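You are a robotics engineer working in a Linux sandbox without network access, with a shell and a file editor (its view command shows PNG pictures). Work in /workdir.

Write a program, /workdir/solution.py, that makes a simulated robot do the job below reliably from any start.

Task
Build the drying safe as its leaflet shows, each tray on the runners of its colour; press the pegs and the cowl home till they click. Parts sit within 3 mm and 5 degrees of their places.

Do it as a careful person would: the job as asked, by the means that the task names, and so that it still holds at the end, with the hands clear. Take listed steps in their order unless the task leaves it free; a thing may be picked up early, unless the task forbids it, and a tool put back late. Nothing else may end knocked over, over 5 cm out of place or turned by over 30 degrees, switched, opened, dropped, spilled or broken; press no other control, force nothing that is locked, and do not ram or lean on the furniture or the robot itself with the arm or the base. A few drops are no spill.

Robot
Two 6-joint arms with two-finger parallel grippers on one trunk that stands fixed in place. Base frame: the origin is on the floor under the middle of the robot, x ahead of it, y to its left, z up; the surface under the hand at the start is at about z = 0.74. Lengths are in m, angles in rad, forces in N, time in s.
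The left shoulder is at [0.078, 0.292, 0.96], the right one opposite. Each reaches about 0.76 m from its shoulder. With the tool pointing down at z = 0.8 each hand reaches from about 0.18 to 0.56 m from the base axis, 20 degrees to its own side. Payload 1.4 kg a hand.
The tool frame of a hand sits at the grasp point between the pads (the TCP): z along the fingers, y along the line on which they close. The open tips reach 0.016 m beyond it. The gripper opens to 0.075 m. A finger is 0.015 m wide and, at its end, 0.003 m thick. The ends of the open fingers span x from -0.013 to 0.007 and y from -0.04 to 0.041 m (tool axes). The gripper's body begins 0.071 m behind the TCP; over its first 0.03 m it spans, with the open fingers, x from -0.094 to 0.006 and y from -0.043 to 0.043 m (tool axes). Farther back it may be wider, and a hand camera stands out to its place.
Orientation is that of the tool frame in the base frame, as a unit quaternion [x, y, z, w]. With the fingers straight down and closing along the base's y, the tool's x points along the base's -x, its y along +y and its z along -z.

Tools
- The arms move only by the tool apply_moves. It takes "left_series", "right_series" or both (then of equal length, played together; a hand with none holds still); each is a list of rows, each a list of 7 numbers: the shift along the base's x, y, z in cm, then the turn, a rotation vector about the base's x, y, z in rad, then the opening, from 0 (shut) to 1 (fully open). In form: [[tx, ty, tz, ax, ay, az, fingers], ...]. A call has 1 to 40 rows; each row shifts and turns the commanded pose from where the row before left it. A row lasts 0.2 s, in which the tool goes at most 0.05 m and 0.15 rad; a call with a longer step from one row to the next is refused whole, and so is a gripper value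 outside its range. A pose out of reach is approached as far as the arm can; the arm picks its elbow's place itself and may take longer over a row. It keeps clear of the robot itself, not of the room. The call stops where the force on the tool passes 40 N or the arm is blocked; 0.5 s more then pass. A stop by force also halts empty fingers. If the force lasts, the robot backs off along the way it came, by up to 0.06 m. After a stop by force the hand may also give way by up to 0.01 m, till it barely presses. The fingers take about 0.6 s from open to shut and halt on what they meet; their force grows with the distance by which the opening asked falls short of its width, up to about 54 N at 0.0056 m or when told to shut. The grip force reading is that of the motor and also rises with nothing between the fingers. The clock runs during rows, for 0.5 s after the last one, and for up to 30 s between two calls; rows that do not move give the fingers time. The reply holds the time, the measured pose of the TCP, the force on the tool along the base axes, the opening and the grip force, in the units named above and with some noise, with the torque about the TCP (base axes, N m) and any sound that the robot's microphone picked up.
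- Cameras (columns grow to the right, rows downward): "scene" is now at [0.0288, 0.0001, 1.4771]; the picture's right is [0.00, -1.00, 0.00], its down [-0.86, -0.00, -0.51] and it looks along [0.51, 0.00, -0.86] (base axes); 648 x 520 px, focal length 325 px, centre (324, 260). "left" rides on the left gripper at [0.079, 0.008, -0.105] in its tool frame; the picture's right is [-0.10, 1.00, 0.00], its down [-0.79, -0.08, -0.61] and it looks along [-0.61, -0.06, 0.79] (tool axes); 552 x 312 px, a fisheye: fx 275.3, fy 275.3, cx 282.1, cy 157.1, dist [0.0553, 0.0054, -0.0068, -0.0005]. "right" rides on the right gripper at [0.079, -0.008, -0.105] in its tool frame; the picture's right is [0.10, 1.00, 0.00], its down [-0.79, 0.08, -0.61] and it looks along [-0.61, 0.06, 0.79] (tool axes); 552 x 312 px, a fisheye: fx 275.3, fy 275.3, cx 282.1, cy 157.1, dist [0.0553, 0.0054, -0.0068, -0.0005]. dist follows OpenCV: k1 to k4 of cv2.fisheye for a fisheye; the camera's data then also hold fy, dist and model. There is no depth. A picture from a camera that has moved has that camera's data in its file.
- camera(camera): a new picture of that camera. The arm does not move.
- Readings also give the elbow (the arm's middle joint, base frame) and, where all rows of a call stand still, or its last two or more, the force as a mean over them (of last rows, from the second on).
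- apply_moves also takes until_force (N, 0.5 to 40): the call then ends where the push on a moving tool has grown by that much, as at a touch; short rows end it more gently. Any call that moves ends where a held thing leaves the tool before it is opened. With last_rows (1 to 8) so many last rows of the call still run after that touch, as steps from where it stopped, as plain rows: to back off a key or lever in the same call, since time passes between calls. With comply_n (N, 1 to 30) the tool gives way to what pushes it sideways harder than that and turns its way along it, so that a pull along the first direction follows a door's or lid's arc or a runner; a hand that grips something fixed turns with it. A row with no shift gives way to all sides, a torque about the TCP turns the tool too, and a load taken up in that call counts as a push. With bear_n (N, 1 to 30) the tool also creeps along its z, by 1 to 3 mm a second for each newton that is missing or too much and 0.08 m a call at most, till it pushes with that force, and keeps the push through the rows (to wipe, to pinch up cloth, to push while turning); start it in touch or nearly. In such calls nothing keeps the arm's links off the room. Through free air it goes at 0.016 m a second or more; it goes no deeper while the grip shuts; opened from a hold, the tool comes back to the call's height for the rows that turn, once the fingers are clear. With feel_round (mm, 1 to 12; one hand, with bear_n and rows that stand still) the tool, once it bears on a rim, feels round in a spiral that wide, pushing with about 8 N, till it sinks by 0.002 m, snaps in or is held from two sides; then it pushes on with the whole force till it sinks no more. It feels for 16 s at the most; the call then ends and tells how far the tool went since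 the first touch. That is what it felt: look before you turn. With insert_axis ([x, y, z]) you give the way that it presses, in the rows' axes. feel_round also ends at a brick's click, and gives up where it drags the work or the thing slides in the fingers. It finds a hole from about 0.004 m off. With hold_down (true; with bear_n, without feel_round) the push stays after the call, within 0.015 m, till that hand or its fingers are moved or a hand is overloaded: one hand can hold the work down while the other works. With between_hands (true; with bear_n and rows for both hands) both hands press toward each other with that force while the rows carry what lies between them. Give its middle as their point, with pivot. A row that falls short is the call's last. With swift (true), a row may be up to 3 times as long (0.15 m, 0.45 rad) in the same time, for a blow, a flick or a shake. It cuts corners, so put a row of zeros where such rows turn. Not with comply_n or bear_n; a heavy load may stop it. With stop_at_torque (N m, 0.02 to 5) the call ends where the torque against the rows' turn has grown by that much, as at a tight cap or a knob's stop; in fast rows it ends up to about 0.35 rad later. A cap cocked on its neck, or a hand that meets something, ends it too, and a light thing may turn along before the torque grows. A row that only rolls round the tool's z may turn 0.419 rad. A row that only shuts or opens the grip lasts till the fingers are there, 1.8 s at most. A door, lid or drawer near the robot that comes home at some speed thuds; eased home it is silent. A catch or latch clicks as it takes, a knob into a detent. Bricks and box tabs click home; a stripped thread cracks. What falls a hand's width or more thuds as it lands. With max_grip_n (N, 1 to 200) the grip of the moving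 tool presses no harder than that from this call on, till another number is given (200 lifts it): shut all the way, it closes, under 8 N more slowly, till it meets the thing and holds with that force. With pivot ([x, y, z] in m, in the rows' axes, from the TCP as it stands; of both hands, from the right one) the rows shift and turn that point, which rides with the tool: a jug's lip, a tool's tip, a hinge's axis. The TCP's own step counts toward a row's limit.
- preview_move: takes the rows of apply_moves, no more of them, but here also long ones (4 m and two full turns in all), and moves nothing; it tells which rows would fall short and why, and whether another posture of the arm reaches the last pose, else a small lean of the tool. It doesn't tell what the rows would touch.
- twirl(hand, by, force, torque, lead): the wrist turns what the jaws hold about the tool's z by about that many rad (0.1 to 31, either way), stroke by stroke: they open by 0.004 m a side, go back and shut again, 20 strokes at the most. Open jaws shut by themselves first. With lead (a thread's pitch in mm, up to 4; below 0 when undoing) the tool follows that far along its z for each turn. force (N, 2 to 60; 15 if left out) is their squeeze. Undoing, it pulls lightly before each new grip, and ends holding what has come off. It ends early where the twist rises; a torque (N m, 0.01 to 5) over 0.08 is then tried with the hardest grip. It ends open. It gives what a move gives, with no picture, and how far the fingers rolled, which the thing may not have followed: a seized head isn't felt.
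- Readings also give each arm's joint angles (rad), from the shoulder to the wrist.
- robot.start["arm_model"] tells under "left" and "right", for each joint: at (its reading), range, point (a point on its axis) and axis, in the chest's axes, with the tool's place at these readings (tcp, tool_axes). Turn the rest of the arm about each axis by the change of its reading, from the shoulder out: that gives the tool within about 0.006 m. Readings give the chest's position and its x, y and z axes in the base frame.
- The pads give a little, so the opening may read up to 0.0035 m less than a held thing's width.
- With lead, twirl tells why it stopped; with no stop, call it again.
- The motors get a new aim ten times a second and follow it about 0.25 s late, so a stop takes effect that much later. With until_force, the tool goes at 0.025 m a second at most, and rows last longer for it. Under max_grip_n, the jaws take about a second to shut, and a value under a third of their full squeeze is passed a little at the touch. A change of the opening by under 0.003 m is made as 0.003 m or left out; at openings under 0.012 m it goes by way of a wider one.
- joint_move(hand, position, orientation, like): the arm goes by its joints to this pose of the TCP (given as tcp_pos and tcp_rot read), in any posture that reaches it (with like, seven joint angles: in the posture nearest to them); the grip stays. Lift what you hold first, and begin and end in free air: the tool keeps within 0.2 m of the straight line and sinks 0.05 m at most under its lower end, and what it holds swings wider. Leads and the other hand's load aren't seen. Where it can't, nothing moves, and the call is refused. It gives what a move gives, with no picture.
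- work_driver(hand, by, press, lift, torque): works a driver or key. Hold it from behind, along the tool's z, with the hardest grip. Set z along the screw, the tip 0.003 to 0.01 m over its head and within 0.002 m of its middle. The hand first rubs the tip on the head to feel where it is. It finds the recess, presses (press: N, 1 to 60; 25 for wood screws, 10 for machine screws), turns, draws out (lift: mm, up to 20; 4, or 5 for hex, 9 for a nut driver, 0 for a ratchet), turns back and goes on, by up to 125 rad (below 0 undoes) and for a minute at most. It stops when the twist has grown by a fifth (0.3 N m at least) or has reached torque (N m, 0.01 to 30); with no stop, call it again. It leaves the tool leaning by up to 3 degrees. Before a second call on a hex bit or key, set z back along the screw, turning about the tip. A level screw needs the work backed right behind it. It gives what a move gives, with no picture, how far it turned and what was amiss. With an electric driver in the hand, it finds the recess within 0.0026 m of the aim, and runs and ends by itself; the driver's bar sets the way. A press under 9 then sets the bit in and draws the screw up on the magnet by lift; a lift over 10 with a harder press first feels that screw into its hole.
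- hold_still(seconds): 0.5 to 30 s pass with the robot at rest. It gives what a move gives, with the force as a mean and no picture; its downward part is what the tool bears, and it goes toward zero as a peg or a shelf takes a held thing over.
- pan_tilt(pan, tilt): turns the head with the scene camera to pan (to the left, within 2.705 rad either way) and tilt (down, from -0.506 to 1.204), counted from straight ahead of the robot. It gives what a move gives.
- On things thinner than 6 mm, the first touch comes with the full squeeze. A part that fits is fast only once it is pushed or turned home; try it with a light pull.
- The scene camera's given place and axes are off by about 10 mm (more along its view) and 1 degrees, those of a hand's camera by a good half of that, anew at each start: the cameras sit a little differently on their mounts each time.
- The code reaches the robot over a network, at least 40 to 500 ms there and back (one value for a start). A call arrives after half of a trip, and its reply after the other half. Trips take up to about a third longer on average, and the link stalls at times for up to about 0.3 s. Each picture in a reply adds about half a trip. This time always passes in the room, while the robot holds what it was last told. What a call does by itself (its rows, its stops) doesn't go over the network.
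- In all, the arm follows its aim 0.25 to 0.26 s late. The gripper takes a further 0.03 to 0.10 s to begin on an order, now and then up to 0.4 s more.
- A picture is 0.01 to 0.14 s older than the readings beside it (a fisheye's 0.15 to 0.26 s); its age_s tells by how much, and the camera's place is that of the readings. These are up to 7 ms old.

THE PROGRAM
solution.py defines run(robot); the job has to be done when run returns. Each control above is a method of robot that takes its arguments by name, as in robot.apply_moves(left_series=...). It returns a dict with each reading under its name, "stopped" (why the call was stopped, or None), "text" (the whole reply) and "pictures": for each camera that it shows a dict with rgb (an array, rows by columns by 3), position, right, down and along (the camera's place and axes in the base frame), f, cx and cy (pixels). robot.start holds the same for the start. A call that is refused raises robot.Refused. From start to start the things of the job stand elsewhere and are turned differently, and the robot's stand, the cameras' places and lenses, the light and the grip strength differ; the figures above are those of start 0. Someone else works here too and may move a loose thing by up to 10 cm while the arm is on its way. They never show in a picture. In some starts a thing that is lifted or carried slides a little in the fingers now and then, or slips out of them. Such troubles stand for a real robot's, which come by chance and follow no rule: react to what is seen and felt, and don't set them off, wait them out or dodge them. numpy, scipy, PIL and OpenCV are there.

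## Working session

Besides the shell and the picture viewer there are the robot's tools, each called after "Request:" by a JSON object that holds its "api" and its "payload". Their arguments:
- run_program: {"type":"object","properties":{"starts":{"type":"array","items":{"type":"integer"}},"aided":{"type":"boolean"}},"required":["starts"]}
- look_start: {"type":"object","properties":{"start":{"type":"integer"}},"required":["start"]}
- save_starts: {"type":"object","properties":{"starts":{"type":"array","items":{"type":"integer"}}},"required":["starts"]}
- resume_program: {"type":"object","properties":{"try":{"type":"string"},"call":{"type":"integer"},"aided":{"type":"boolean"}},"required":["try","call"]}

Start 0 reads:
clock: 0.0
left_tcp_pos: [0.283, 0.1779, 1.0124]
left_tcp_rot: [0.002, 1.0, 0.001, 0.0]
left_ft_force: [0.4, -0.7, 0.9]
left_moment: [-0.04, 0.01, -0.01]
left_opening: 0.075
left_finger_force: 0.1
left_joint angles: [0.429, 0.087, 0.0, 1.606, 1.449, 1.573, 0.428]
left_elbow: [0.099, 0.282, 1.2231]
right_tcp_pos: [0.2717, -0.4494, 1.0108]
right_tcp_rot: [0.001, 1.0, -0.008, 0.001]
right_ft_force: [0.7, 0.1, 0.4]
right_moment: [-0.01, 0.01, 0.0]
right_opening: 0.075
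right_finger_force: 0.1
right_joint angles: [-0.522, 0.087, 0.0, 1.611, 1.435, 1.585, -0.52]
right_elbow: [0.0968, -0.3221, 1.223]
chest position: [-0.0, 0.0001, 0.96]
chest axes: [[1.0, -0.0004, 0.0], [0.0004, 1.0, 0.0], [0.0, 0.0, 1.0]]
head pan, tilt: [0.002, 1.038]
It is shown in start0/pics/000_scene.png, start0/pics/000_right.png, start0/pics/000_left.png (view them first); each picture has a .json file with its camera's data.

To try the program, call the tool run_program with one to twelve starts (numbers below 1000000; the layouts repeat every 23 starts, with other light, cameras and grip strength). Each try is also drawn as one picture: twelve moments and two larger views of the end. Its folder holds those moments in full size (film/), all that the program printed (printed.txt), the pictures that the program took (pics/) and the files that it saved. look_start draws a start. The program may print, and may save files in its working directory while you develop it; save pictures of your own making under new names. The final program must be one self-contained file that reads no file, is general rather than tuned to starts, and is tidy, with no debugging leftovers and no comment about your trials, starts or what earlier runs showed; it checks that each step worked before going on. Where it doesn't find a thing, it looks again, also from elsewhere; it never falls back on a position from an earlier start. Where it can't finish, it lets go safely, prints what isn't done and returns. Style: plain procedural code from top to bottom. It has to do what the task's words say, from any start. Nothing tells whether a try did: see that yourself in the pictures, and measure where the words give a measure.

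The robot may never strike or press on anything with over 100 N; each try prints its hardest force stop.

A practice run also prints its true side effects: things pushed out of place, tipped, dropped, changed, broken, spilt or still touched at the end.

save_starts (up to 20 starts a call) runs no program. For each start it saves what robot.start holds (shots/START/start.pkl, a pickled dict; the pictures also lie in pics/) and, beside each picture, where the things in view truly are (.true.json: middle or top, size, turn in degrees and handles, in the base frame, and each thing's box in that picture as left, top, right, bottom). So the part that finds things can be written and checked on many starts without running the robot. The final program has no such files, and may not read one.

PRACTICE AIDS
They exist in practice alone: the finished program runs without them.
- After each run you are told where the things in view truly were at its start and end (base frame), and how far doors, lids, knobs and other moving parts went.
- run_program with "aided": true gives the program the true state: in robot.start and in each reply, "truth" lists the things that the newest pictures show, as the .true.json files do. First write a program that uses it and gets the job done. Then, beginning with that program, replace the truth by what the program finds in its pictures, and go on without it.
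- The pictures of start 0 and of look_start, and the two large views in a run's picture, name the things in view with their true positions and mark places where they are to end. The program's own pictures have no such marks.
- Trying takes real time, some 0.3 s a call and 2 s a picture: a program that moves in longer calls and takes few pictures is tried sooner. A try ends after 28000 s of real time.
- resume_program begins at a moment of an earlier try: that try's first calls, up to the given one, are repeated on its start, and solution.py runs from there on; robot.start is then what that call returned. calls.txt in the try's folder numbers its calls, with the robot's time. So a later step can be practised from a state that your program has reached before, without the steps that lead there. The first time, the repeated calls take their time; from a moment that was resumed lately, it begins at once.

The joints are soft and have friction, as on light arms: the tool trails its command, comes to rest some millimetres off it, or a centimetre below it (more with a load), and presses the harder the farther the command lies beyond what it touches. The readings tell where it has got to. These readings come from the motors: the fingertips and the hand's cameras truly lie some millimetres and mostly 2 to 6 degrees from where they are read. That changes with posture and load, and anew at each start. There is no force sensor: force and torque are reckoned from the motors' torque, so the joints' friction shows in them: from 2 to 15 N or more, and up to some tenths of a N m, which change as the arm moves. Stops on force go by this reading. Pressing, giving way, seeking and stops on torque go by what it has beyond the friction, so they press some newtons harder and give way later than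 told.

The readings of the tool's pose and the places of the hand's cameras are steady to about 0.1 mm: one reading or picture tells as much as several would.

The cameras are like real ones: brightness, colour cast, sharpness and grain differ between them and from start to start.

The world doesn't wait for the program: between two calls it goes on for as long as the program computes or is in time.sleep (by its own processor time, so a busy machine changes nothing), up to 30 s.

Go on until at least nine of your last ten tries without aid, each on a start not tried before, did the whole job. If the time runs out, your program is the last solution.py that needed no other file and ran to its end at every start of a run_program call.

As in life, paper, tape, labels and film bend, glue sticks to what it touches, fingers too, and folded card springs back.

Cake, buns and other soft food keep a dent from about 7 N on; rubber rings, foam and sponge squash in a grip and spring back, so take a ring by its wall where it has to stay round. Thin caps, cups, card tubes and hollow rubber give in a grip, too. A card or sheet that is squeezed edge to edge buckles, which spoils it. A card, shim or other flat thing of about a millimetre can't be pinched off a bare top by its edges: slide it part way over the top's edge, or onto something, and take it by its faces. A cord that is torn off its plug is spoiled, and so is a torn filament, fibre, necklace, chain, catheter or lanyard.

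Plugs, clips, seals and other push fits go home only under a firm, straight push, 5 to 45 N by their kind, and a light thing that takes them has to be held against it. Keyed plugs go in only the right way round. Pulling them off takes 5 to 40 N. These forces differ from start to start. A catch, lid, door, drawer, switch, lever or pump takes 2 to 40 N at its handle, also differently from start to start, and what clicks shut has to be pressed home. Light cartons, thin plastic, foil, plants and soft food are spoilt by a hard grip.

```bash
cd /workdir; ls -laR . | head -50; cat start0/pics/*.json; nproc; free -g; python3 -c "import numpy, scipy, cv2, PIL; print(numpy.__version__, scipy.__version__, cv2.__version__, PIL.__version__)"; python3 --version
```

```text
.:
total 16
drwxr-xr-x  4 agent agent 4096 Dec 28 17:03 .
drwxr-xr-x 22 root  root  4096 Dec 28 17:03 ..
drwxr-xr-x  2 agent agent 4096 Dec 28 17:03 pics
drwxr-xr-x  3 agent agent 4096 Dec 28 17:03 start0

./pics:
total 8
drwxr-xr-x 2 agent agent 4096 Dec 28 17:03 .
drwxr-xr-x 4 agent agent 4096 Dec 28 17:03 ..

./start0:
total 12
drwxr-xr-x 3 agent agent 4096 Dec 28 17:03 .
drwxr-xr-x 4 agent agent 4096 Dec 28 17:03 ..
drwxr-xr-x 2 agent agent 4096 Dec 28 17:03 pics

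./start0/pics:
total 1044
drwxr-xr-x 2 agent agent   4096 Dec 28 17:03 .
drwxr-xr-x 3 agent agent   4096 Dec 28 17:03 ..
-rw-r--r-- 1 agent agent    275 Jan  1  1970 000_left.json
-rw-r--r-- 1 agent agent 298211 Jan  1  1970 000_left.png
-rw-r--r-- 1 agent agent    274 Jan  1  1970 000_right.json
-rw-r--r-- 1 agent agent 288371 Jan  1  1970 000_right.png
-rw-r--r-- 1 agent agent    194 Jan  1  1970 000_scene.json
-rw-r--r-- 1 agent agent 457405 Jan  1  1970 000_scene.png
{"position": [0.2034, 0.1859, 1.1176], "right": [0.0999, 0.995, 0.0024], "down": [0.7871, -0.0805, 0.6117], "along": [0.6087, -0.0592, -0.7912], "f": 275.3, "cx": 282.1, "cy": 157.1, "fy": 275.3, "dist": [0.0553, 0.0054, -0.0068, -0.0005], "model": "fisheye", "age_s": 0.234}{"position": [0.192, -0.4551, 1.1154], "right": [-0.0953, 0.9953, -0.016], "down": [0.7866, 0.0851, 0.6117], "along": [0.6101, 0.0457, -0.791], "f": 275.3, "cx": 282.1, "cy": 157.1, "fy": 275.3, "dist": [0.0553, 0.0054, -0.0068, -0.0005], "model": "fisheye", "age_s": 0.207}{"position": [0.0288, 0.0001, 1.4771], "right": [0.0014, -1.0, 0.0], "down": [-0.8619, -0.0012, -0.5071], "along": [0.5071, 0.0007, -0.8619], "f": 324.9, "cx": 324.0, "cy": 260.0, "age_s": 0.07}2
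               total        used        free      shared  buff/cache   available
Mem:               3           0           3           0           0           3
Swap:              0           0           0
2.3.5 1.16.1 4.12.0 12.3.0
Python 3.13.15
```

View /workdir/start0/pics/000_scene.png

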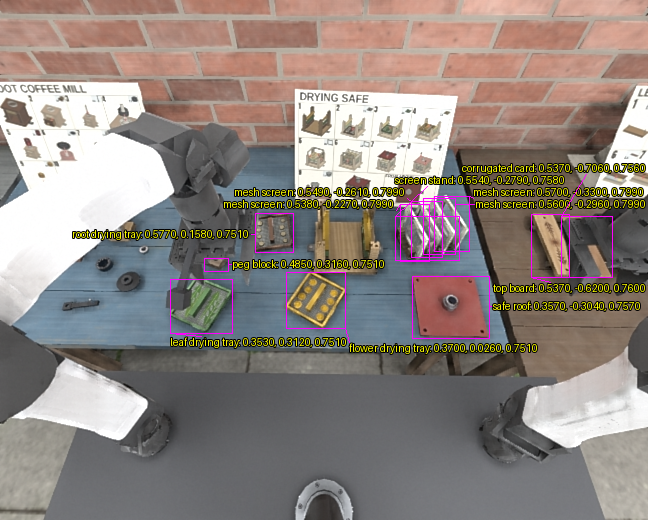

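View /workdir/start0/pics/000_right.png

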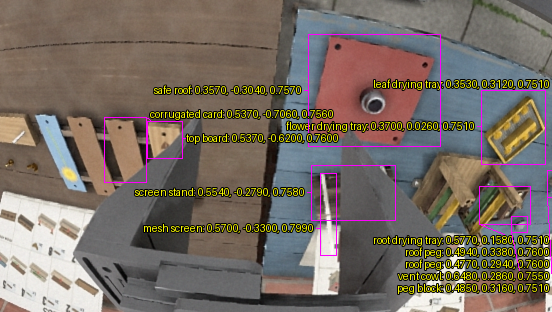

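View /workdir/start0/pics/000_left.png

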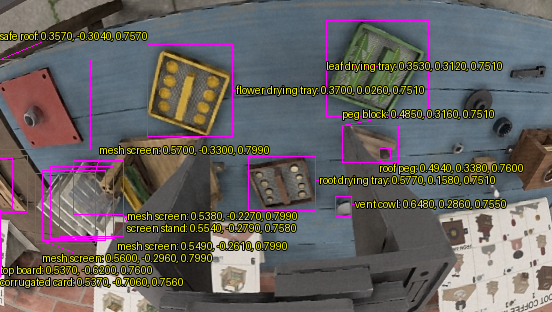

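Request:
{"api": "save_starts", "payload": {"starts": [0,1,2,3,4,5,6,7,8,9,10,11]}}

```text
shots/0: start.pkl, pics/000_scene.true.json, pics/000_right.true.json, pics/000_left.true.json
shots/1: start.pkl, pics/000_scene.true.json, pics/000_right.true.json, pics/000_left.true.json
shots/2: start.pkl, pics/000_scene.true.json, pics/000_right.true.json, pics/000_left.true.json
shots/3: start.pkl, pics/000_scene.true.json, pics/000_right.true.json, pics/000_left.true.json
shots/4: start.pkl, pics/000_scene.true.json, pics/000_right.true.json, pics/000_left.true.json
shots/5: start.pkl, pics/000_scene.true.json, pics/000_right.true.json, pics/000_left.true.json
shots/6: start.pkl, pics/000_scene.true.json, pics/000_right.true.json, pics/000_left.true.json
shots/7: start.pkl, pics/000_scene.true.json, pics/000_right.true.json, pics/000_left.true.json
shots/8: start.pkl, pics/000_scene.true.json, pics/000_right.true.json, pics/000_left.true.json
shots/9: start.pkl, pics/000_scene.true.json, pics/000_right.true.json, pics/000_left.true.json
shots/10: start.pkl, pics/000_scene.true.json, pics/000_right.true.json, pics/000_left.true.json
shots/11: start.pkl, pics/000_scene.true.json, pics/000_right.true.json, pics/000_left.true.json
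```

```bash
cd /workdir; ls -R shots/0; cat shots/0/pics/000_scene.true.json; echo; python3 -c "
import pickle
d=pickle.load(open('shots/0/start.pkl','rb'))
for k,v in d.items():
    if k=='pictures':
        for c,p in v.items(): print(c,{a:(b if a!='rgb' else b.shape) for a,b in p.items()})
    else: print(k,repr(v))
"
```

```text
shots/0:
pics
start.pkl

shots/0/pics:
000_left.json
000_left.png
000_left.true.json
000_right.json
000_right.png
000_right.true.json
000_scene.json
000_scene.png
000_scene.true.json
{"time_s": 0.0, "things": [{"name": "mesh screen", "centre": [0.538, -0.227, 0.799], "size": [0.118, 0.006, 0.099], "yaw": 17.0, "tilt": 0, "foot_top_z": [0.75, 0.849], "box": [400, 204, 429, 261]}, {"name": "mesh screen", "centre": [0.549, -0.261, 0.799], "size": [0.118, 0.006, 0.099], "yaw": 17.0, "tilt": 0, "foot_top_z": [0.75, 0.849], "box": [411, 201, 442, 257]}, {"name": "mesh screen", "centre": [0.56, -0.296, 0.799], "size": [0.118, 0.006, 0.099], "yaw": 17.0, "tilt": 0, "foot_top_z": [0.75, 0.849], "box": [423, 198, 455, 254]}, {"name": "mesh screen", "centre": [0.57, -0.33, 0.799], "size": [0.118, 0.006, 0.099], "yaw": 17.0, "tilt": 0, "foot_top_z": [0.75, 0.849], "box": [434, 196, 469, 251]}, {"name": "root drying tray", "centre": [0.577, 0.158, 0.751], "size": [0.108, 0.116, 0.023], "yaw": -80.0, "tilt": 0, "foot_top_z": [0.74, 0.763], "box": [255, 213, 293, 252]}, {"name": "leaf drying tray", "centre": [0.353, 0.312, 0.751], "size": [0.108, 0.116, 0.023], "yaw": -113.0, "tilt": 0, "foot_top_z": [0.74, 0.763], "box": [170, 279, 232, 333]}, {"name": "flower drying tray", "centre": [0.37, 0.026, 0.751], "size": [0.108, 0.116, 0.023], "yaw": -120.0, "tilt": 0, "foot_top_z": [0.74, 0.763], "box": [286, 272, 345, 328]}, {"name": "safe roof", "centre": [0.357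, -0.304, 0.757], "size": [0.16, 0.16, 0.034], "yaw": -91.0, "tilt": 0, "foot_top_z": [0.74, 0.774], "box": [412, 276, 489, 338]}, {"name": "roof peg", "centre": [0.494, 0.338, 0.76], "size": [0.016, 0.016, 0.036], "yaw": -111.0, "tilt": 0, "foot_top_z": [0.742, 0.778]}, {"name": "roof peg", "centre": [0.477, 0.294, 0.76], "size": [0.016, 0.016, 0.036], "yaw": -111.0, "tilt": 0, "foot_top_z": [0.742, 0.778]}, {"name": "vent cowl", "centre": [0.648, 0.286, 0.755], "size": [0.042, 0.042, 0.03], "yaw": -84.0, "tilt": 0, "foot_top_z": [0.74, 0.77]}, {"name": "peg block", "centre": [0.485, 0.316, 0.751], "size": [0.085, 0.04, 0.022], "yaw": -111.0, "tilt": 0, "foot_top_z": [0.74, 0.762], "box": [204, 258, 228, 271]}, {"name": "top board", "centre": [0.537, -0.62, 0.76], "size": [0.2, 0.056, 0.012], "yaw": 0.0, "tilt": 0, "foot_top_z": [0.754, 0.766], "box": [531, 214, 569, 277]}, {"name": "screen stand", "centre": [0.554, -0.279, 0.758], "size": [0.15, 0.09, 0.036], "yaw": -73.0, "tilt": 0, "foot_top_z": [0.74, 0.776], "box": [395, 216, 459, 260]}, {"name": "corrugated card", "centre": [0.537, -0.706, 0.756], "size": [0.2, 0.056, 0.004], "yaw": 0.0, "tilt": 0, "foot_top_z": [0.754, 0.758], "box": [561, 216, 612, 277]}]}
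stopped None
text 'clock: 0.0\nleft_tcp_pos: [0.283, 0.1779, 1.0124]\nleft_tcp_rot: [0.002, 1.0, 0.001, 0.0]\nleft_ft_force: [0.4, -0.7, 0.9]\nleft_moment: [-0.04, 0.01, -0.01]\nleft_opening: 0.075\nleft_finger_force: 0.1\nleft_joint angles: [0.429, 0.087, 0.0, 1.606, 1.449, 1.573, 0.428]\nleft_elbow: [0.099, 0.282, 1.2231]\nright_tcp_pos: [0.2717, -0.4494, 1.0108]\nright_tcp_rot: [0.001, 1.0, -0.008, 0.001]\nright_ft_force: [0.7, 0.1, 0.4]\nright_moment: [-0.01, 0.01, 0.0]\nright_opening: 0.075\nright_finger_force: 0.1\nright_joint angles: [-0.522, 0.087, 0.0, 1.611, 1.435, 1.585, -0.52]\nright_elbow: [0.0968, -0.3221, 1.223]\nchest position: [-0.0, 0.0001, 0.96]\nchest axes: [[1.0, -0.0004, 0.0], [0.0004, 1.0, 0.0], [0.0, 0.0, 1.0]]\nhead pan, tilt: [0.002, 1.038]'
clock 0.0
left_tcp_pos [0.283, 0.1779, 1.0124]
left_tcp_rot [0.002, 1.0, 0.001, 0.0]
left_ft_force [0.4, -0.7, 0.9]
left_moment [-0.04, 0.01, -0.01]
left_opening 0.075
left_finger_force 0.1
left_joint angles [0.429, 0.087, 0.0, 1.606, 1.449, 1.573, 0.428]
left_elbow [0.099, 0.282, 1.2231]
right_tcp_pos [0.2717, -0.4494, 1.0108]
right_tcp_rot [0.001, 1.0, -0.008, 0.001]
right_ft_force [0.7, 0.1, 0.4]
right_moment [-0.01, 0.01, 0.0]
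right_opening 0.075
right_finger_force 0.1
right_joint angles [-0.522, 0.087, 0.0, 1.611, 1.435, 1.585, -0.52]
right_elbow [0.0968, -0.3221, 1.223]
chest position [-0.0, 0.0001, 0.96]
chest axes [[1.0, -0.0004, 0.0], [0.0004, 1.0, 0.0], [0.0, 0.0, 1.0]]
head pan, tilt [0.002, 1.038]
scene {'position': array([2.8800e-02, 1.0000e-04, 1.4771e+00]), 'right': array([ 0.0014, -1.    ,  0.    ]), 'down': array([-0.8619, -0.0012, -0.5071]), 'along': array([ 5.071e-01,  7.000e-04, -8.619e-01]), 'f': 324.9, 'cx': 324.0, 'cy': 260.0, 'age_s': 0.07, 'rgb': (520, 648, 3)}
right {'position': array([ 0.192 , -0.4551,  1.1154]), 'right': array([-0.0953,  0.9953, -0.016 ]), 'down': array([0.7866, 0.0851, 0.6117]), 'along': array([ 0.6101,  0.0457, -0.791 ]), 'f': 275.3, 'cx': 282.1, 'cy': 157.1, 'fy': 275.3, 'dist': array([ 0.0553,  0.0054, -0.0068, -0.0005]), 'model': 'fisheye', 'age_s': 0.207, 'rgb': (312, 552, 3)}
left {'position': array([0.2034, 0.1859, 1.1176]), 'right': array([0.0999, 0.995 , 0.0024]), 'down': array([ 0.7871, -0.0805,  0.6117]), 'along': array([ 0.6087, -0.0592, -0.7912]), 'f': 275.3, 'cx': 282.1, 'cy': 157.1, 'fy': 275.3, 'dist': array([ 0.0553,  0.0054, -0.0068, -0.0005]), 'model': 'fisheye', 'age_s': 0.234, 'rgb': (312, 552, 3)}
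arm_model {'left': {'at': [0.43022, 0.08779, 0.0, 1.6057, 1.44897, 1.57289, 0.42795], 'range': [[-2.58309, 3.01942], [-1.53589, 2.05949], [0.0, 0.0], [0.03491, 3.05433], [-1.53589, 1.53589], [0.03491, 3.10669], [-2.05949, 2.05949]], 'point': [[0.06, 0.3, -0.0409], [0.0782, 0.2916, 0.0], [0.0782, 0.2916, 0.0], [0.0992, 0.282, 0.263], [0.3269, 0.1775, 0.2925], [0.3628, 0.1611, 0.2185], [0.3269, 0.1776, 0.1832]], 'axis': [[0.0, 0.0, -1.0], [0.4171, 0.9089, 0.0], [0.0, 0.0, 0.0], [0.4171, 0.9089, 0.0], [0.4171, 0.9089, 0.0], [0.9089, -0.4171, -0.0009], [0.0, -0.0022, 1.0]], 'slides': [False, False, False, False, False, False, False], 'tcp': [0.2829, 0.178, 0.0522], 'tool_axes': [[-1.0, 0.0023, 0.0], [0.0023, 1.0, 0.0022], [0.0, 0.0022, -1.0]]}, 'right': {'at': [-0.52116, 0.08779, 0.0, 1.61059, 1.43379, 1.58406, -0.51924], 'range': [[-2.58309, 3.01942], [-1.53589, 2.05949], [0.0, 0.0], [0.03491, 3.05433], [-1.53589, 1.53589], [0.03491, 3.10669], [-2.05949, 2.05949]], 'point': [[0.06, -0.3, -0.0409], [0.0774, -0.3099, 0.0], [0.0774, -0.3099, 0.0], [0.0974, -0.3215, 0.263], [0.3148, -0.4463, 0.2913], [0.3496, -0.4663, 0.2177], [0.3154, -0.4472, 0.182]], 'axis': [[0.0, 0.0, 1.0], [0.4979, 0.8672, 0.0], [0.0, 0.0, 0.0], [0.4979, 0.8672, 0.0], [0.4979, 0.8672, 0.0], [-0.8672, 0.4979, -0.0094], [0.0015, -0.0162, -0.9999]], 'slides': [False, False, False, False, False, False, False], 'tcp': [0.2716, -0.4492, 0.051], 'tool_axes': [[-1.0, 0.002, -0.0015], [0.002, 0.9999, -0.0162], [0.0015, -0.0162, -0.9999]]}}
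```

Request:
{"api": "save_starts", "payload": {"starts": [12,13,14,15,16,17,18,19,20,21,22]}}

```text
shots/12: start.pkl, pics/000_scene.true.json, pics/000_right.true.json, pics/000_left.true.json
shots/13: start.pkl, pics/000_scene.true.json, pics/000_right.true.json, pics/000_left.true.json
shots/14: start.pkl, pics/000_scene.true.json, pics/000_right.true.json, pics/000_left.true.json
shots/15: start.pkl, pics/000_scene.true.json, pics/000_right.true.json, pics/000_left.true.json
shots/16: start.pkl, pics/000_scene.true.json, pics/000_right.true.json, pics/000_left.true.json
shots/17: start.pkl, pics/000_scene.true.json, pics/000_right.true.json, pics/000_left.true.json
shots/18: start.pkl, pics/000_scene.true.json, pics/000_right.true.json, pics/000_left.true.json
shots/19: start.pkl, pics/000_scene.true.json, pics/000_right.true.json, pics/000_left.true.json
shots/20: start.pkl, pics/000_scene.true.json, pics/000_right.true.json, pics/000_left.true.json
shots/21: start.pkl, pics/000_scene.true.json, pics/000_right.true.json, pics/000_left.true.json
shots/22: start.pkl, pics/000_scene.true.json, pics/000_right.true.json, pics/000_left.true.json
```

```bash
cd /workdir; mkdir -p dev out; cat > dev/crop.py <<'E'
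import sys
from PIL import Image
f,l,t,r,b,s,o=sys.argv[1],*map(int,sys.argv[2:7]),sys.argv[7]
im=Image.open(f).crop((l,t,r,b)); im=im.resize((im.width*s,im.height*s),Image.LANCZOS); im.save(o)
E
python3 dev/crop.py shots/0/pics/000_scene.png 280 80 480 290 5 out/a.png
python3 - <<'E'
import json,glob
for s in range(23):
    seen={}
    for c in ['scene','left','right']:
        for t in json.load(open(f'/workdir/shots/{s}/pics/000_{c}.true.json'))['things']:
            seen[(t['name'],tuple(t['centre']))]=t
    print('==',s)
    for k,t in sorted(seen.items()):
        print('  ',t['name'],t['centre'],t['size'],t['yaw'], {a:b for a,b in t.items() if a not in('name','centre','size','yaw','tilt','foot_top_z','box')})
    if s>=3: break
E
```

```text
== 0
   corrugated card [0.537, -0.706, 0.756] [0.2, 0.056, 0.004] 0.0 {}
   flower drying tray [0.37, 0.026, 0.751] [0.108, 0.116, 0.023] -120.0 {}
   leaf drying tray [0.353, 0.312, 0.751] [0.108, 0.116, 0.023] -113.0 {}
   mesh screen [0.538, -0.227, 0.799] [0.118, 0.006, 0.099] 17.0 {}
   mesh screen [0.549, -0.261, 0.799] [0.118, 0.006, 0.099] 17.0 {}
   mesh screen [0.56, -0.296, 0.799] [0.118, 0.006, 0.099] 17.0 {}
   mesh screen [0.57, -0.33, 0.799] [0.118, 0.006, 0.099] 17.0 {}
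   peg block [0.485, 0.316, 0.751] [0.085, 0.04, 0.022] -111.0 {}
   roof peg [0.477, 0.294, 0.76] [0.016, 0.016, 0.036] -111.0 {}
   roof peg [0.494, 0.338, 0.76] [0.016, 0.016, 0.036] -111.0 {}
   root drying tray [0.577, 0.158, 0.751] [0.108, 0.116, 0.023] -80.0 {}
   safe roof [0.357, -0.304, 0.757] [0.16, 0.16, 0.034] -91.0 {}
   screen stand [0.554, -0.279, 0.758] [0.15, 0.09, 0.036] -73.0 {}
   top board [0.537, -0.62, 0.76] [0.2, 0.056, 0.012] 0.0 {}
   vent cowl [0.648, 0.286, 0.755] [0.042, 0.042, 0.03] -84.0 {}
== 1
   corrugated card [0.537, -0.706, 0.756] [0.2, 0.056, 0.004] 0.0 {}
   flower drying tray [0.38, 0.163, 0.751] [0.108, 0.116, 0.023] -78.0 {}
   hopper lid [0.412, 0.515, 0.749] [0.058, 0.058, 0.018] -90.0 {}
   leaf drying tray [0.349, 0.318, 0.751] [0.108, 0.116, 0.023] -115.0 {}
   mesh screen [0.538, -0.241, 0.799] [0.118, 0.006, 0.099] 1.0 {}
   mesh screen [0.539, -0.313, 0.799] [0.118, 0.006, 0.099] 1.0 {}
   mesh screen [0.539, -0.277, 0.799] [0.118, 0.006, 0.099] 1.0 {}
   mesh screen [0.54, -0.349, 0.799] [0.118, 0.006, 0.099] 1.0 {}
   peg block [0.483, 0.321, 0.751] [0.085, 0.04, 0.022] -79.0 {}
   roof peg [0.478, 0.344, 0.76] [0.016, 0.016, 0.036] -79.0 {}
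   roof peg [0.487, 0.297, 0.76] [0.016, 0.016, 0.036] -79.0 {}
   root drying tray [0.639, 0.161, 0.751] [0.108, 0.116, 0.023] -96.0 {}
   safe roof [0.359, -0.252, 0.757] [0.16, 0.16, 0.034] -91.0 {}
   screen stand [0.539, -0.295, 0.758] [0.15, 0.09, 0.036] -89.0 {}
   top board [0.537, -0.62, 0.76] [0.2, 0.056, 0.012] 0.0 {}
   vent cowl [0.673, 0.28, 0.755] [0.042, 0.042, 0.03] -82.0 {}
== 2
   corrugated card [0.537, -0.706, 0.756] [0.2, 0.056, 0.004] 0.0 {}
   flower drying tray [0.349, 0.096, 0.751] [0.108, 0.116, 0.023] -97.0 {}
   leaf drying tray [0.326, 0.3, 0.751] [0.108, 0.116, 0.023] -94.0 {}
   mesh screen [0.53, -0.216, 0.799] [0.118, 0.006, 0.099] 16.0 {}
   mesh screen [0.54, -0.251, 0.799] [0.118, 0.006, 0.099] 16.0 {}
   mesh screen [0.55, -0.285, 0.799] [0.118, 0.006, 0.099] 16.0 {}
   mesh screen [0.56, -0.32, 0.799] [0.118, 0.006, 0.099] 16.0 {}
   peg block [0.482, 0.331, 0.751] [0.085, 0.04, 0.022] -122.0 {}
   roof peg [0.47, 0.311, 0.76] [0.016, 0.016, 0.036] -122.0 {}
   roof peg [0.495, 0.352, 0.76] [0.016, 0.016, 0.036] -122.0 {}
   root drying tray [0.518, 0.147, 0.751] [0.108, 0.116, 0.023] -93.0 {}
   safe roof [0.377, -0.258, 0.757] [0.16, 0.16, 0.034] -90.0 {}
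   screen stand [0.545, -0.268, 0.758] [0.15, 0.09, 0.036] -74.0 {}
   top board [0.537, -0.62, 0.76] [0.2, 0.056, 0.012] 0.0 {}
   vent cowl [0.689, 0.18, 0.755] [0.042, 0.042, 0.03] -64.0 {}
== 3
   corrugated card [0.537, -0.706, 0.756] [0.2, 0.056, 0.004] 0.0 {}
   flower drying tray [0.336, 0.067, 0.751] [0.108, 0.116, 0.023] -84.0 {}
   hopper lid [0.412, 0.515, 0.749] [0.058, 0.058, 0.018] -90.0 {}
   leaf drying tray [0.346, 0.312, 0.751] [0.108, 0.116, 0.023] -96.0 {}
   mesh screen [0.545, -0.32, 0.799] [0.118, 0.006, 0.099] -8.0 {}
   mesh screen [0.55, -0.284, 0.799] [0.118, 0.006, 0.099] -8.0 {}
   mesh screen [0.555, -0.249, 0.799] [0.118, 0.006, 0.099] -8.0 {}
   mesh screen [0.561, -0.213, 0.799] [0.118, 0.006, 0.099] -8.0 {}
   peg block [0.465, 0.302, 0.751] [0.085, 0.04, 0.022] -89.0 {}
   roof peg [0.465, 0.326, 0.76] [0.016, 0.016, 0.036] -89.0 {}
   roof peg [0.466, 0.278, 0.76] [0.016, 0.016, 0.036] -89.0 {}
   root drying tray [0.551, 0.146, 0.751] [0.108, 0.116, 0.023] -115.0 {}
   safe roof [0.37, -0.238, 0.757] [0.16, 0.16, 0.034] -96.0 {}
   screen stand [0.553, -0.266, 0.758] [0.15, 0.09, 0.036] -98.0 {}
   top board [0.537, -0.62, 0.76] [0.2, 0.056, 0.012] 0.0 {}
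   vent cowl [0.695, 0.27, 0.755] [0.042, 0.042, 0.03] -71.0 {}
```

View /workdir/out/a.png

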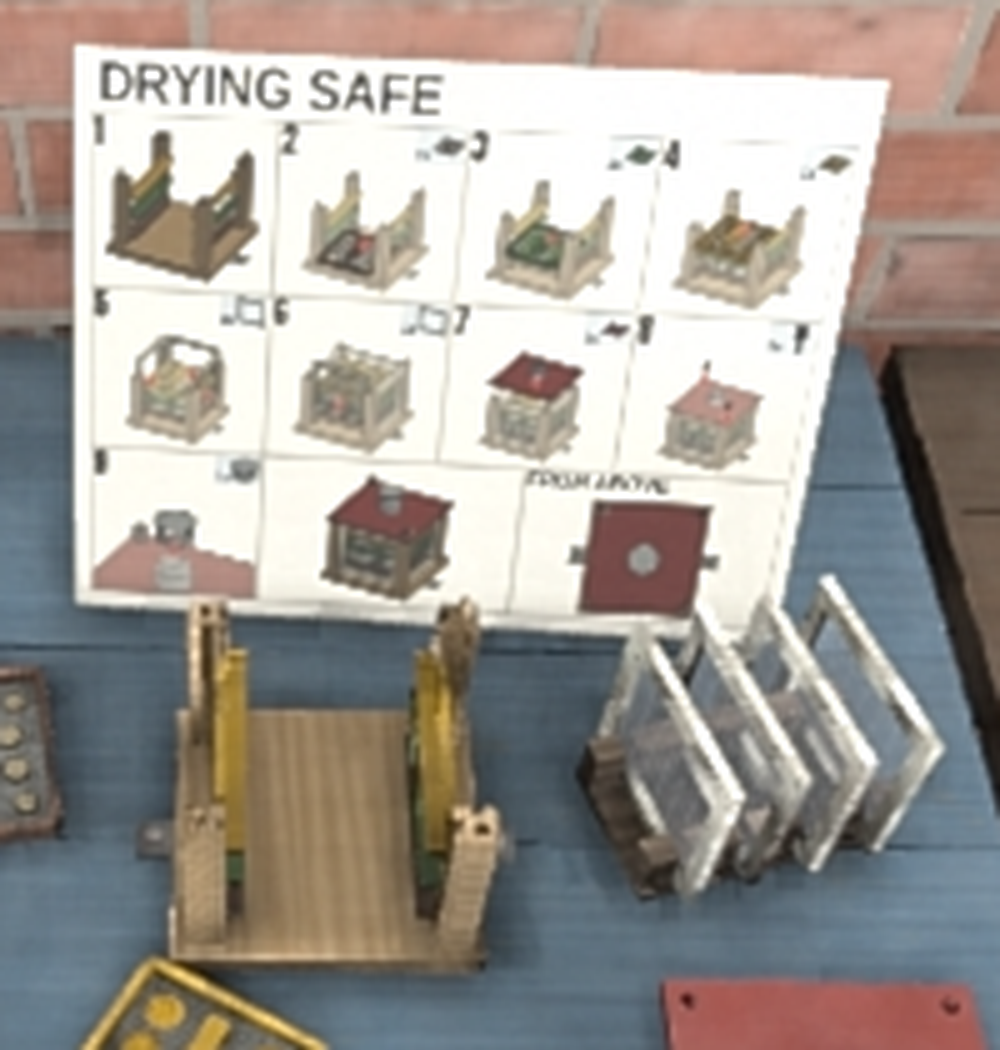

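```bash
cd /workdir; python3 - <<'E'
from PIL import Image
for k in range(2):
    W=Image.new('RGB',(400*4,290*3))
    for i in range(12):
        s=k*12+i
        if s>22: break
        im=Image.open(f'shots/{s}/pics/000_scene.png').crop((130,70,530,360))
        W.paste(im,((i%4)*400,(i//4)*290))
    W.save(f'out/m{k}.png')
E
python3 - <<'E'
import json,glob,collections
import numpy as np
D=collections.defaultdict(list)
for s in range(23):
    seen={}
    for c in ['scene','left','right']:
        for t in json.load(open(f'/workdir/shots/{s}/pics/000_{c}.true.json'))['things']:
            seen[(t['name'],tuple(t['centre']))]=t
    for k,t in sorted(seen.items()):
        D[t['name']].append(t['centre']+[t['yaw']]+t['size'])
for n,v in D.items():
    v=np.array(v); print(n,len(v),v.min(0),v.max(0))
E
```

```text
corrugated card 6 [ 0.537 -0.706  0.756  0.     0.2    0.056  0.004] [ 0.537 -0.706  0.756  0.     0.2    0.056  0.004]
flower drying tray 23 [ 3.25e-01  2.20e-02  7.51e-01 -1.20e+02  1.08e-01  1.16e-01  2.30e-02] [ 3.98e-01  1.91e-01  7.51e-01 -7.20e+01  1.08e-01  1.16e-01  2.30e-02]
leaf drying tray 23 [ 3.26e-01  2.63e-01  7.51e-01 -1.15e+02  1.08e-01  1.16e-01  2.30e-02] [ 3.84e-01  3.36e-01  7.51e-01 -6.80e+01  1.08e-01  1.16e-01  2.30e-02]
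mesh screen 92 [ 5.25e-01 -3.84e-01  7.99e-01 -3.20e+01  1.18e-01  6.00e-03  9.90e-02] [ 5.93e-01 -1.88e-01  7.99e-01  3.60e+01  1.18e-01  6.00e-03  9.90e-02]
peg block 15 [ 4.65e-01  2.66e-01  7.51e-01 -1.22e+02  8.50e-02  4.00e-02  2.20e-02] [ 5.16e-01  3.31e-01  7.51e-01 -5.80e+01  8.50e-02  4.00e-02  2.20e-02]
roof peg 46 [ 4.62e-01  2.43e-01  7.60e-01 -1.22e+02  1.60e-02  1.60e-02  3.60e-02] [ 5.21e-01  3.52e-01  7.60e-01 -5.80e+01  1.60e-02  1.60e-02  3.60e-02]
root drying tray 23 [ 4.96e-01  1.07e-01  7.51e-01 -1.15e+02  1.08e-01  1.16e-01  2.30e-02] [ 6.39e-01  1.61e-01  7.51e-01 -6.90e+01  1.08e-01  1.16e-01  2.30e-02]
safe roof 23 [ 3.47e-01 -3.08e-01  7.57e-01 -1.05e+02  1.60e-01  1.60e-01  3.40e-02] [ 4.01e-01 -1.99e-01  7.57e-01 -8.10e+01  1.60e-01  1.60e-01  3.40e-02]
screen stand 11 [ 5.33e-01 -3.30e-01  7.58e-01 -1.22e+02  1.50e-01  9.00e-02  3.60e-02] [ 5.55e-01 -2.66e-01  7.58e-01 -7.30e+01  1.50e-01  9.00e-02  3.60e-02]
top board 9 [ 0.537 -0.62   0.76   0.     0.2    0.056  0.012] [ 0.537 -0.62   0.76   0.     0.2    0.056  0.012]
vent cowl 23 [ 5.69e-01  1.58e-01  7.55e-01 -1.23e+02  4.20e-02  4.20e-02  3.00e-02] [ 7.07e-01  3.03e-01  7.55e-01 -6.10e+01  4.20e-02  4.20e-02  3.00e-02]
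hopper lid 19 [ 4.12e-01  5.15e-01  7.49e-01 -9.00e+01  5.80e-02  5.80e-02  1.80e-02] [ 4.12e-01  5.15e-01  7.49e-01 -9.00e+01  5.80e-02  5.80e-02  1.80e-02]
mill crank 17 [ 3.46e-01  6.13e-01  7.53e-01 -8.20e+01  8.40e-02  2.00e-02  2.60e-02] [ 3.47e-01  6.13e-01  7.53e-01 -8.20e+01  8.40e-02  2.00e-02  2.60e-02]
ring burr 17 [ 4.62e-01  5.95e-01  7.48e-01 -9.00e+01  3.80e-02  3.80e-02  1.60e-02] [ 4.62e-01  5.95e-01  7.48e-01 -9.00e+01  3.80e-02  3.80e-02  1.60e-02]
spacer ring 17 [ 5.12e-01  5.05e-01  7.44e-01 -9.00e+01  2.20e-02  2.20e-02  9.00e-03] [ 5.12e-01  5.05e-01  7.44e-01 -9.00e+01  2.20e-02  2.20e-02  9.00e-03]
```

View /workdir/out/m0.png

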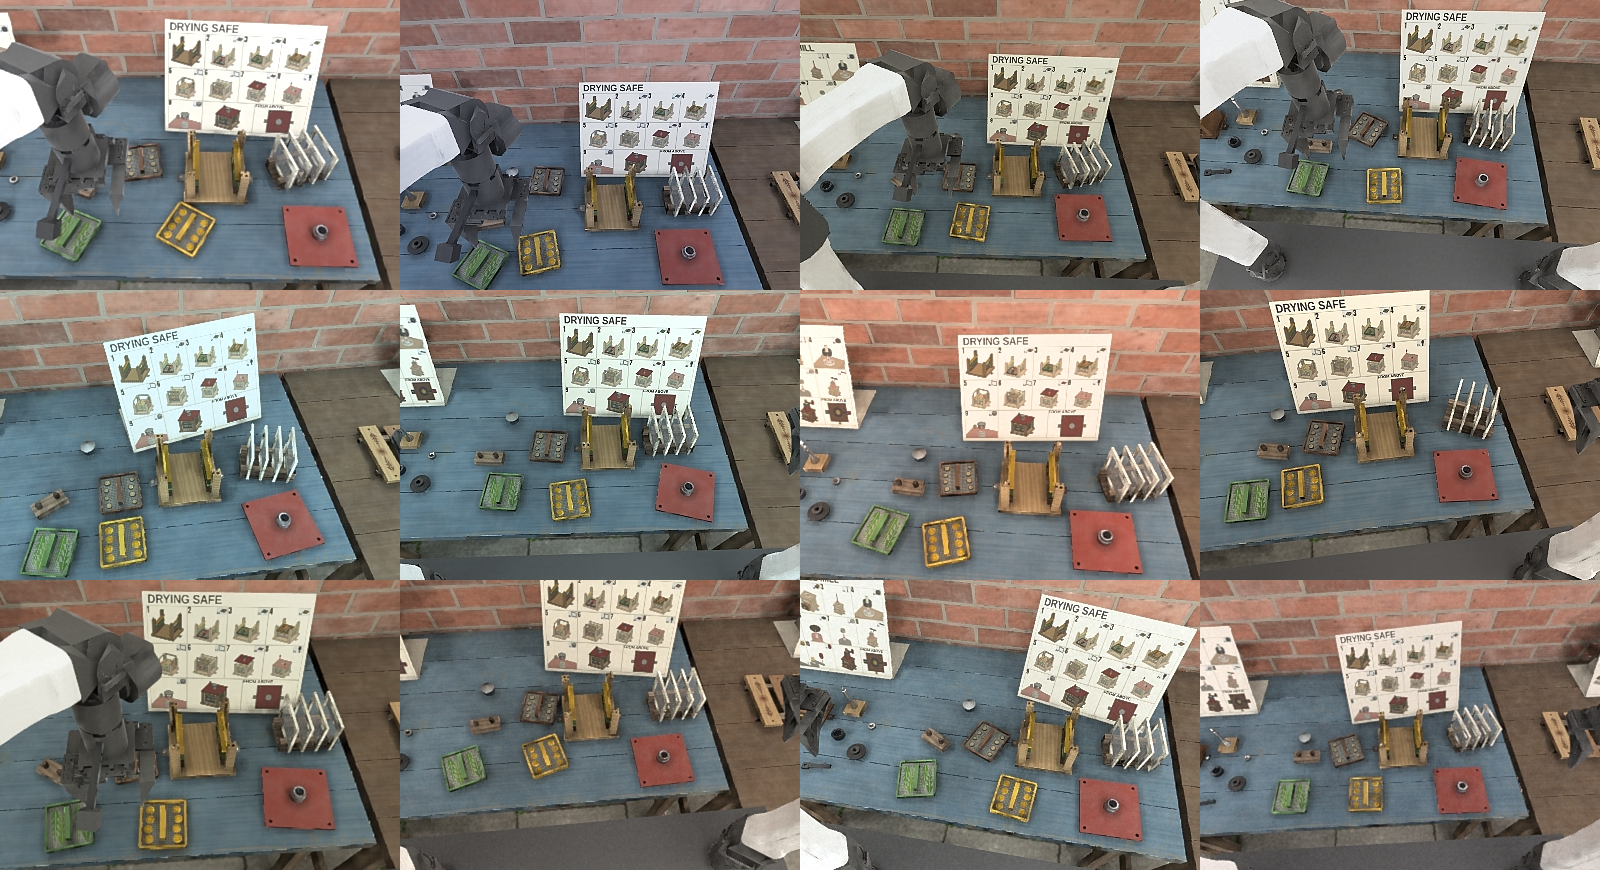

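View /workdir/out/m1.png

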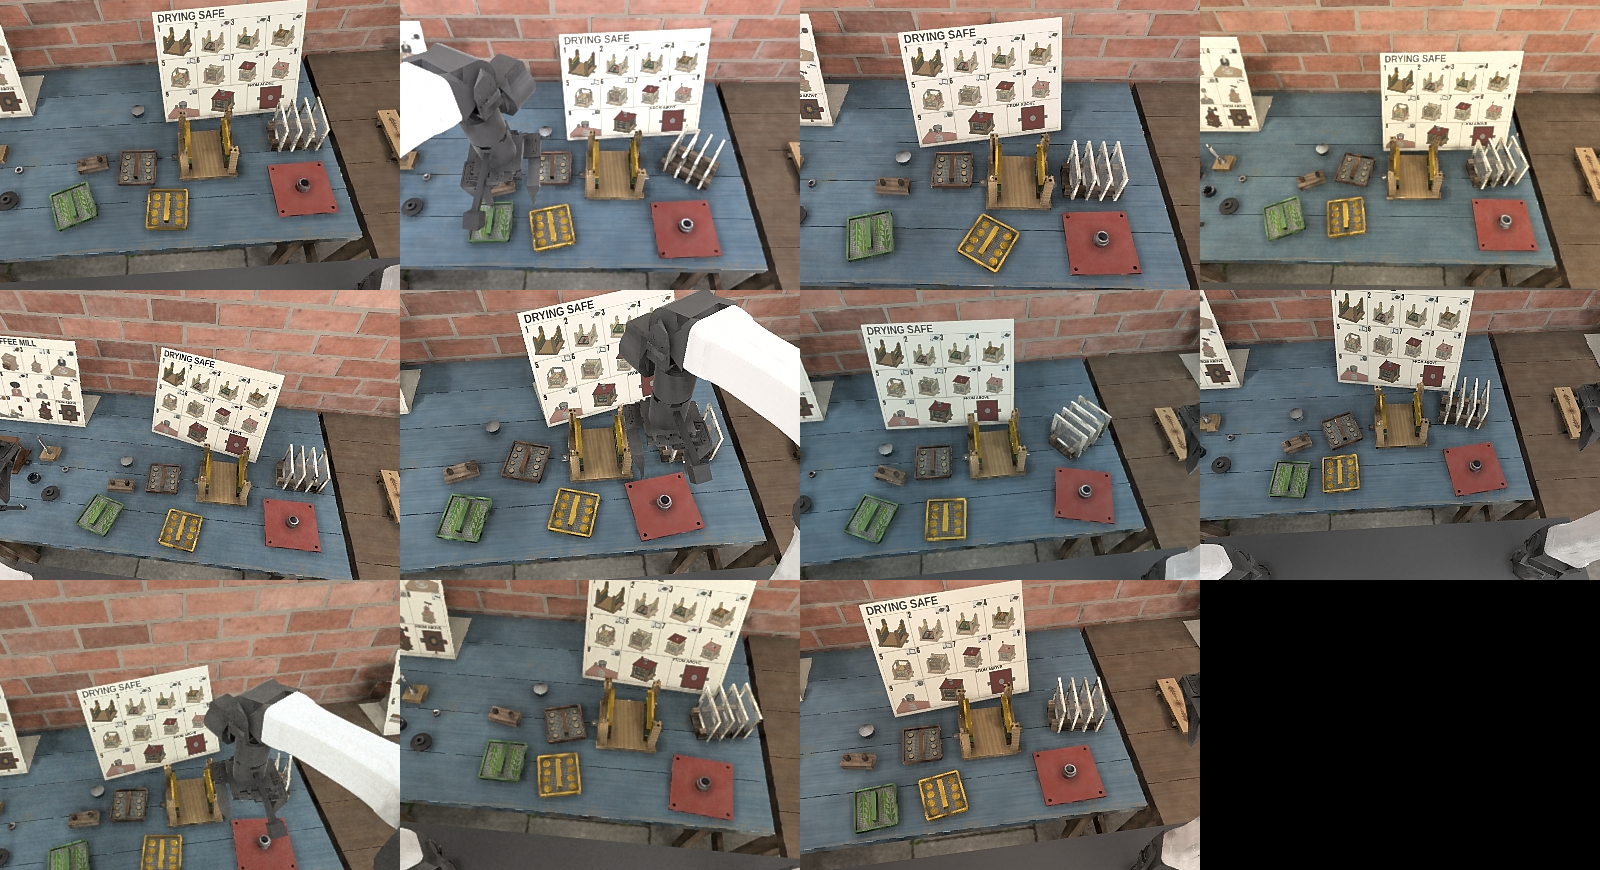

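Request:
{"api": "look_start", "payload": {"start": 1}}

```text
clock: 0.0
left_tcp_pos: [0.2821, 0.1814, 1.0126]
left_tcp_rot: [0.002, 1.0, -0.001, 0.005]
left_ft_force: [-0.8, -0.1, 0.7]
left_moment: [0.03, 0.02, 0.01]
left_opening: 0.0749
left_finger_force: 0.1
left_joint angles: [0.421, 0.07, 0.0, 1.623, 1.44, 1.574, 0.419]
left_elbow: [0.095, 0.2839, 1.223]
right_tcp_pos: [0.2764, -0.4433, 1.0088]
right_tcp_rot: [0.002, 1.0, -0.006, 0.003]
right_ft_force: [0.0, 0.3, 0.2]
right_moment: [0.01, 0.03, 0.01]
right_opening: 0.0749
right_finger_force: 0.1
right_joint angles: [-0.497, 0.093, 0.0, 1.614, 1.426, 1.58, -0.496]
right_elbow: [0.0989, -0.3209, 1.2231]
chest position: [-0.0002, 0.0003, 0.96]
chest axes: [[1.0, -0.0004, 0.0], [0.0004, 1.0, 0.0], [0.0, 0.0, 1.0]]
head pan, tilt: [-0.021, 0.911]
pictures: runs/003_start1/pics/000_scene.png, runs/003_start1/pics/000_right.png, runs/003_start1/pics/000_left.png
```

View /workdir/runs/003_start1/pics/000_scene.png

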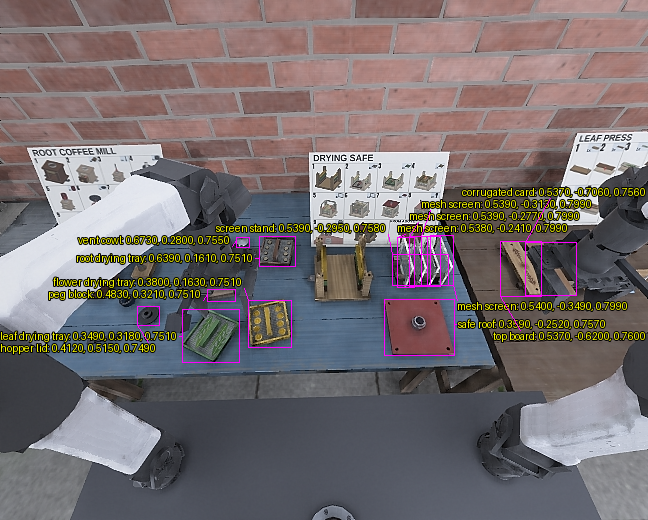

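```bash
cd /workdir; ls -R runs | head -30; python3 - <<'E'
import pickle, numpy as np
for s in range(23):
    d=pickle.load(open(f'shots/{s}/start.pkl','rb'))
    p=d['pictures']
    print(s,d['left_tcp_pos'],d['right_tcp_pos'],d['head pan, tilt'],p['scene']['position'],p['scene']['f'],p['left']['f'],p['left']['cx'],p['left']['cy'],p['right']['f'],d['chest position'], p['left']['dist'])
E
```

```text
runs:
003_start1

runs/003_start1:
pics

runs/003_start1/pics:
000_left.json
000_left.png
000_right.json
000_right.png
000_scene.json
000_scene.png
0 [0.283, 0.1779, 1.0124] [0.2717, -0.4494, 1.0108] [0.002, 1.038] [2.8800e-02 1.0000e-04 1.4771e+00] 324.9 275.3 282.1 157.1 275.3 [-0.0, 0.0001, 0.96] [ 0.0553  0.0054 -0.0068 -0.0005]
1 [0.2821, 0.1814, 1.0126] [0.2764, -0.4433, 1.0088] [-0.021, 0.911] [ 0.0381 -0.0018  1.4873] 274.9 275.3 282.1 157.1 275.3 [-0.0002, 0.0003, 0.96] [ 0.0553  0.0054 -0.0068 -0.0005]
2 [0.2994, 0.1496, 1.0125] [0.2733, -0.4519, 1.0108] [0.037, 1.021] [0.0302 0.0028 1.4785] 255.0 275.3 282.1 157.1 275.3 [-0.0001, -0.0, 0.9602] [ 0.0553  0.0054 -0.0068 -0.0005]
3 [0.2804, 0.1801, 1.0124] [0.2722, -0.4472, 1.0117] [0.063, 1.169] [0.0179 0.004  1.468 ] 248.4 275.3 282.1 157.1 275.3 [-0.0001, -0.0001, 0.96] [ 0.0553  0.0054 -0.0068 -0.0005]
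4 [0.2507, 0.4763, 1.0105] [0.2718, -0.4483, 1.0098] [-0.136, 0.965] [ 0.0336 -0.0109  1.4827] 315.8 275.3 282.1 157.1 275.3 [0.0, -0.0, 0.96] [ 0.0553  0.0054 -0.0068 -0.0005]
5 [0.2495, 0.479, 1.0115] [0.2735, -0.4447, 1.0116] [-0.026, 1.087] [ 0.025  -0.0018  1.4736] 277.7 275.3 282.1 157.1 275.3 [-0.0001, -0.0001, 0.96] [ 0.0553  0.0054 -0.0068 -0.0005]
6 [0.2518, 0.4761, 1.0119] [0.2719, -0.4482, 1.0101] [0.079, 0.953] [0.035  0.0064 1.4838] 313.0 275.3 282.1 157.1 275.3 [0.0, 0.0001, 0.96] [ 0.0553  0.0054 -0.0068 -0.0005]
7 [0.2529, 0.4736, 1.012] [0.2712, -0.449, 1.0094] [-0.129, 1.121] [ 0.0217 -0.0087  1.4713] 287.8 275.3 282.1 157.1 275.3 [-0.0, 0.0002, 0.9601] [ 0.0553  0.0054 -0.0068 -0.0005]
8 [0.256, 0.0939, 1.0129] [0.2645, -0.4626, 1.0108] [-0.063, 1.028] [ 0.0295 -0.0048  1.4779] 331.7 275.3 282.1 157.1 275.3 [0.0, 0.0001, 0.96] [ 0.0553  0.0054 -0.0068 -0.0005]
9 [0.2559, 0.4663, 1.0106] [0.2655, -0.4549, 1.011] [-0.094, 1.154] [ 0.0192 -0.0061  1.469 ] 272.5 275.3 282.1 157.1 275.3 [-0.0001, -0.0, 0.9601] [ 0.0553  0.0054 -0.0068 -0.0005]
10 [0.2606, 0.4683, 1.0122] [0.2656, -0.4603, 1.0112] [0.164, 1.07] [0.0254 0.0118 1.4748] 282.3 275.3 282.1 157.1 275.3 [-0.0, -0.0001, 0.96] [ 0.0553  0.0054 -0.0068 -0.0005]
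11 [0.2518, 0.4749, 1.011] [0.2734, -0.4521, 1.0109] [-0.054, 1.077] [ 0.0257 -0.0039  1.4744] 242.1 275.3 282.1 157.1 275.3 [-0.0, -0.0001, 0.9598] [ 0.0553  0.0054 -0.0068 -0.0005]
12 [0.2616, 0.4655, 1.0123] [0.2658, -0.462, 1.0118] [-0.063, 1.089] [ 0.0247 -0.0045  1.4734] 291.4 275.3 282.1 157.1 275.3 [0.0001, -0.0, 0.96] [ 0.0553  0.0054 -0.0068 -0.0005]
13 [0.291, 0.1586, 1.013] [0.2676, -0.4529, 1.0116] [0.009, 1.037] [2.9000e-02 6.0000e-04 1.4772e+00] 299.1 275.3 282.1 157.1 275.3 [0.0001, -0.0001, 0.96] [ 0.0553  0.0054 -0.0068 -0.0005]
14 [0.2524, 0.4765, 1.0113] [0.2732, -0.4524, 1.0114] [0.01, 0.986] [3.2900e-02 8.0000e-04 1.4812e+00] 329.3 275.3 282.1 157.1 275.3 [0.0001, 0.0001, 0.9601] [ 0.0553  0.0054 -0.0068 -0.0005]
15 [0.2502, 0.4723, 1.0108] [0.2709, -0.4491, 1.0103] [0.012, 1.031] [2.9500e-02 9.0000e-04 1.4777e+00] 268.3 275.3 282.1 157.1 275.3 [-0.0, -0.0, 0.96] [ 0.0553  0.0054 -0.0068 -0.0005]
16 [0.2516, 0.4709, 1.013] [0.2695, -0.4495, 1.0113] [0.117, 1.007] [0.0308 0.009  1.4795] 254.6 275.3 282.1 157.1 275.3 [0.0, 0.0, 0.9601] [ 0.0553  0.0054 -0.0068 -0.0005]
17 [0.2557, 0.4733, 1.0109] [0.304, -0.1392, 1.0127] [-0.073, 1.061] [ 0.0268 -0.0053  1.4754] 321.8 275.3 282.1 157.1 275.3 [0.0001, -0.0, 0.9601] [ 0.0553  0.0054 -0.0068 -0.0005]
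18 [0.2549, 0.4742, 1.0101] [0.2704, -0.4513, 1.0113] [-0.08, 1.056] [ 0.0272 -0.0059  1.4758] 280.2 275.3 282.1 157.1 275.3 [0.0001, -0.0001, 0.96] [ 0.0553  0.0054 -0.0068 -0.0005]
19 [0.2462, 0.4821, 1.0118] [0.2767, -0.4427, 1.0101] [-0.052, 1.161] [ 0.0187 -0.0034  1.4686] 257.2 275.3 282.1 157.1 275.3 [0.0, 0.0001, 0.9601] [ 0.0553  0.0054 -0.0068 -0.0005]
20 [0.2537, 0.4685, 1.0099] [0.3017, -0.1418, 1.0126] [-0.122, 0.894] [ 0.0386 -0.0104  1.4887] 279.3 275.3 282.1 157.1 275.3 [0.0001, -0.0002, 0.9599] [ 0.0553  0.0054 -0.0068 -0.0005]
21 [0.2538, 0.4683, 1.0116] [0.2671, -0.4535, 1.0107] [0.098, 1.117] [0.0222 0.0067 1.4716] 307.5 275.3 282.1 157.1 275.3 [0.0, -0.0, 0.96] [ 0.0553  0.0054 -0.0068 -0.0005]
22 [0.2518, 0.4771, 1.0109] [0.2727, -0.4486, 1.0098] [-0.136, 1.079] [ 0.0251 -0.0097  1.4742] 308.5 275.3 282.1 157.1 275.3 [0.0002, -0.0001, 0.9598] [ 0.0553  0.0054 -0.0068 -0.0005]
```

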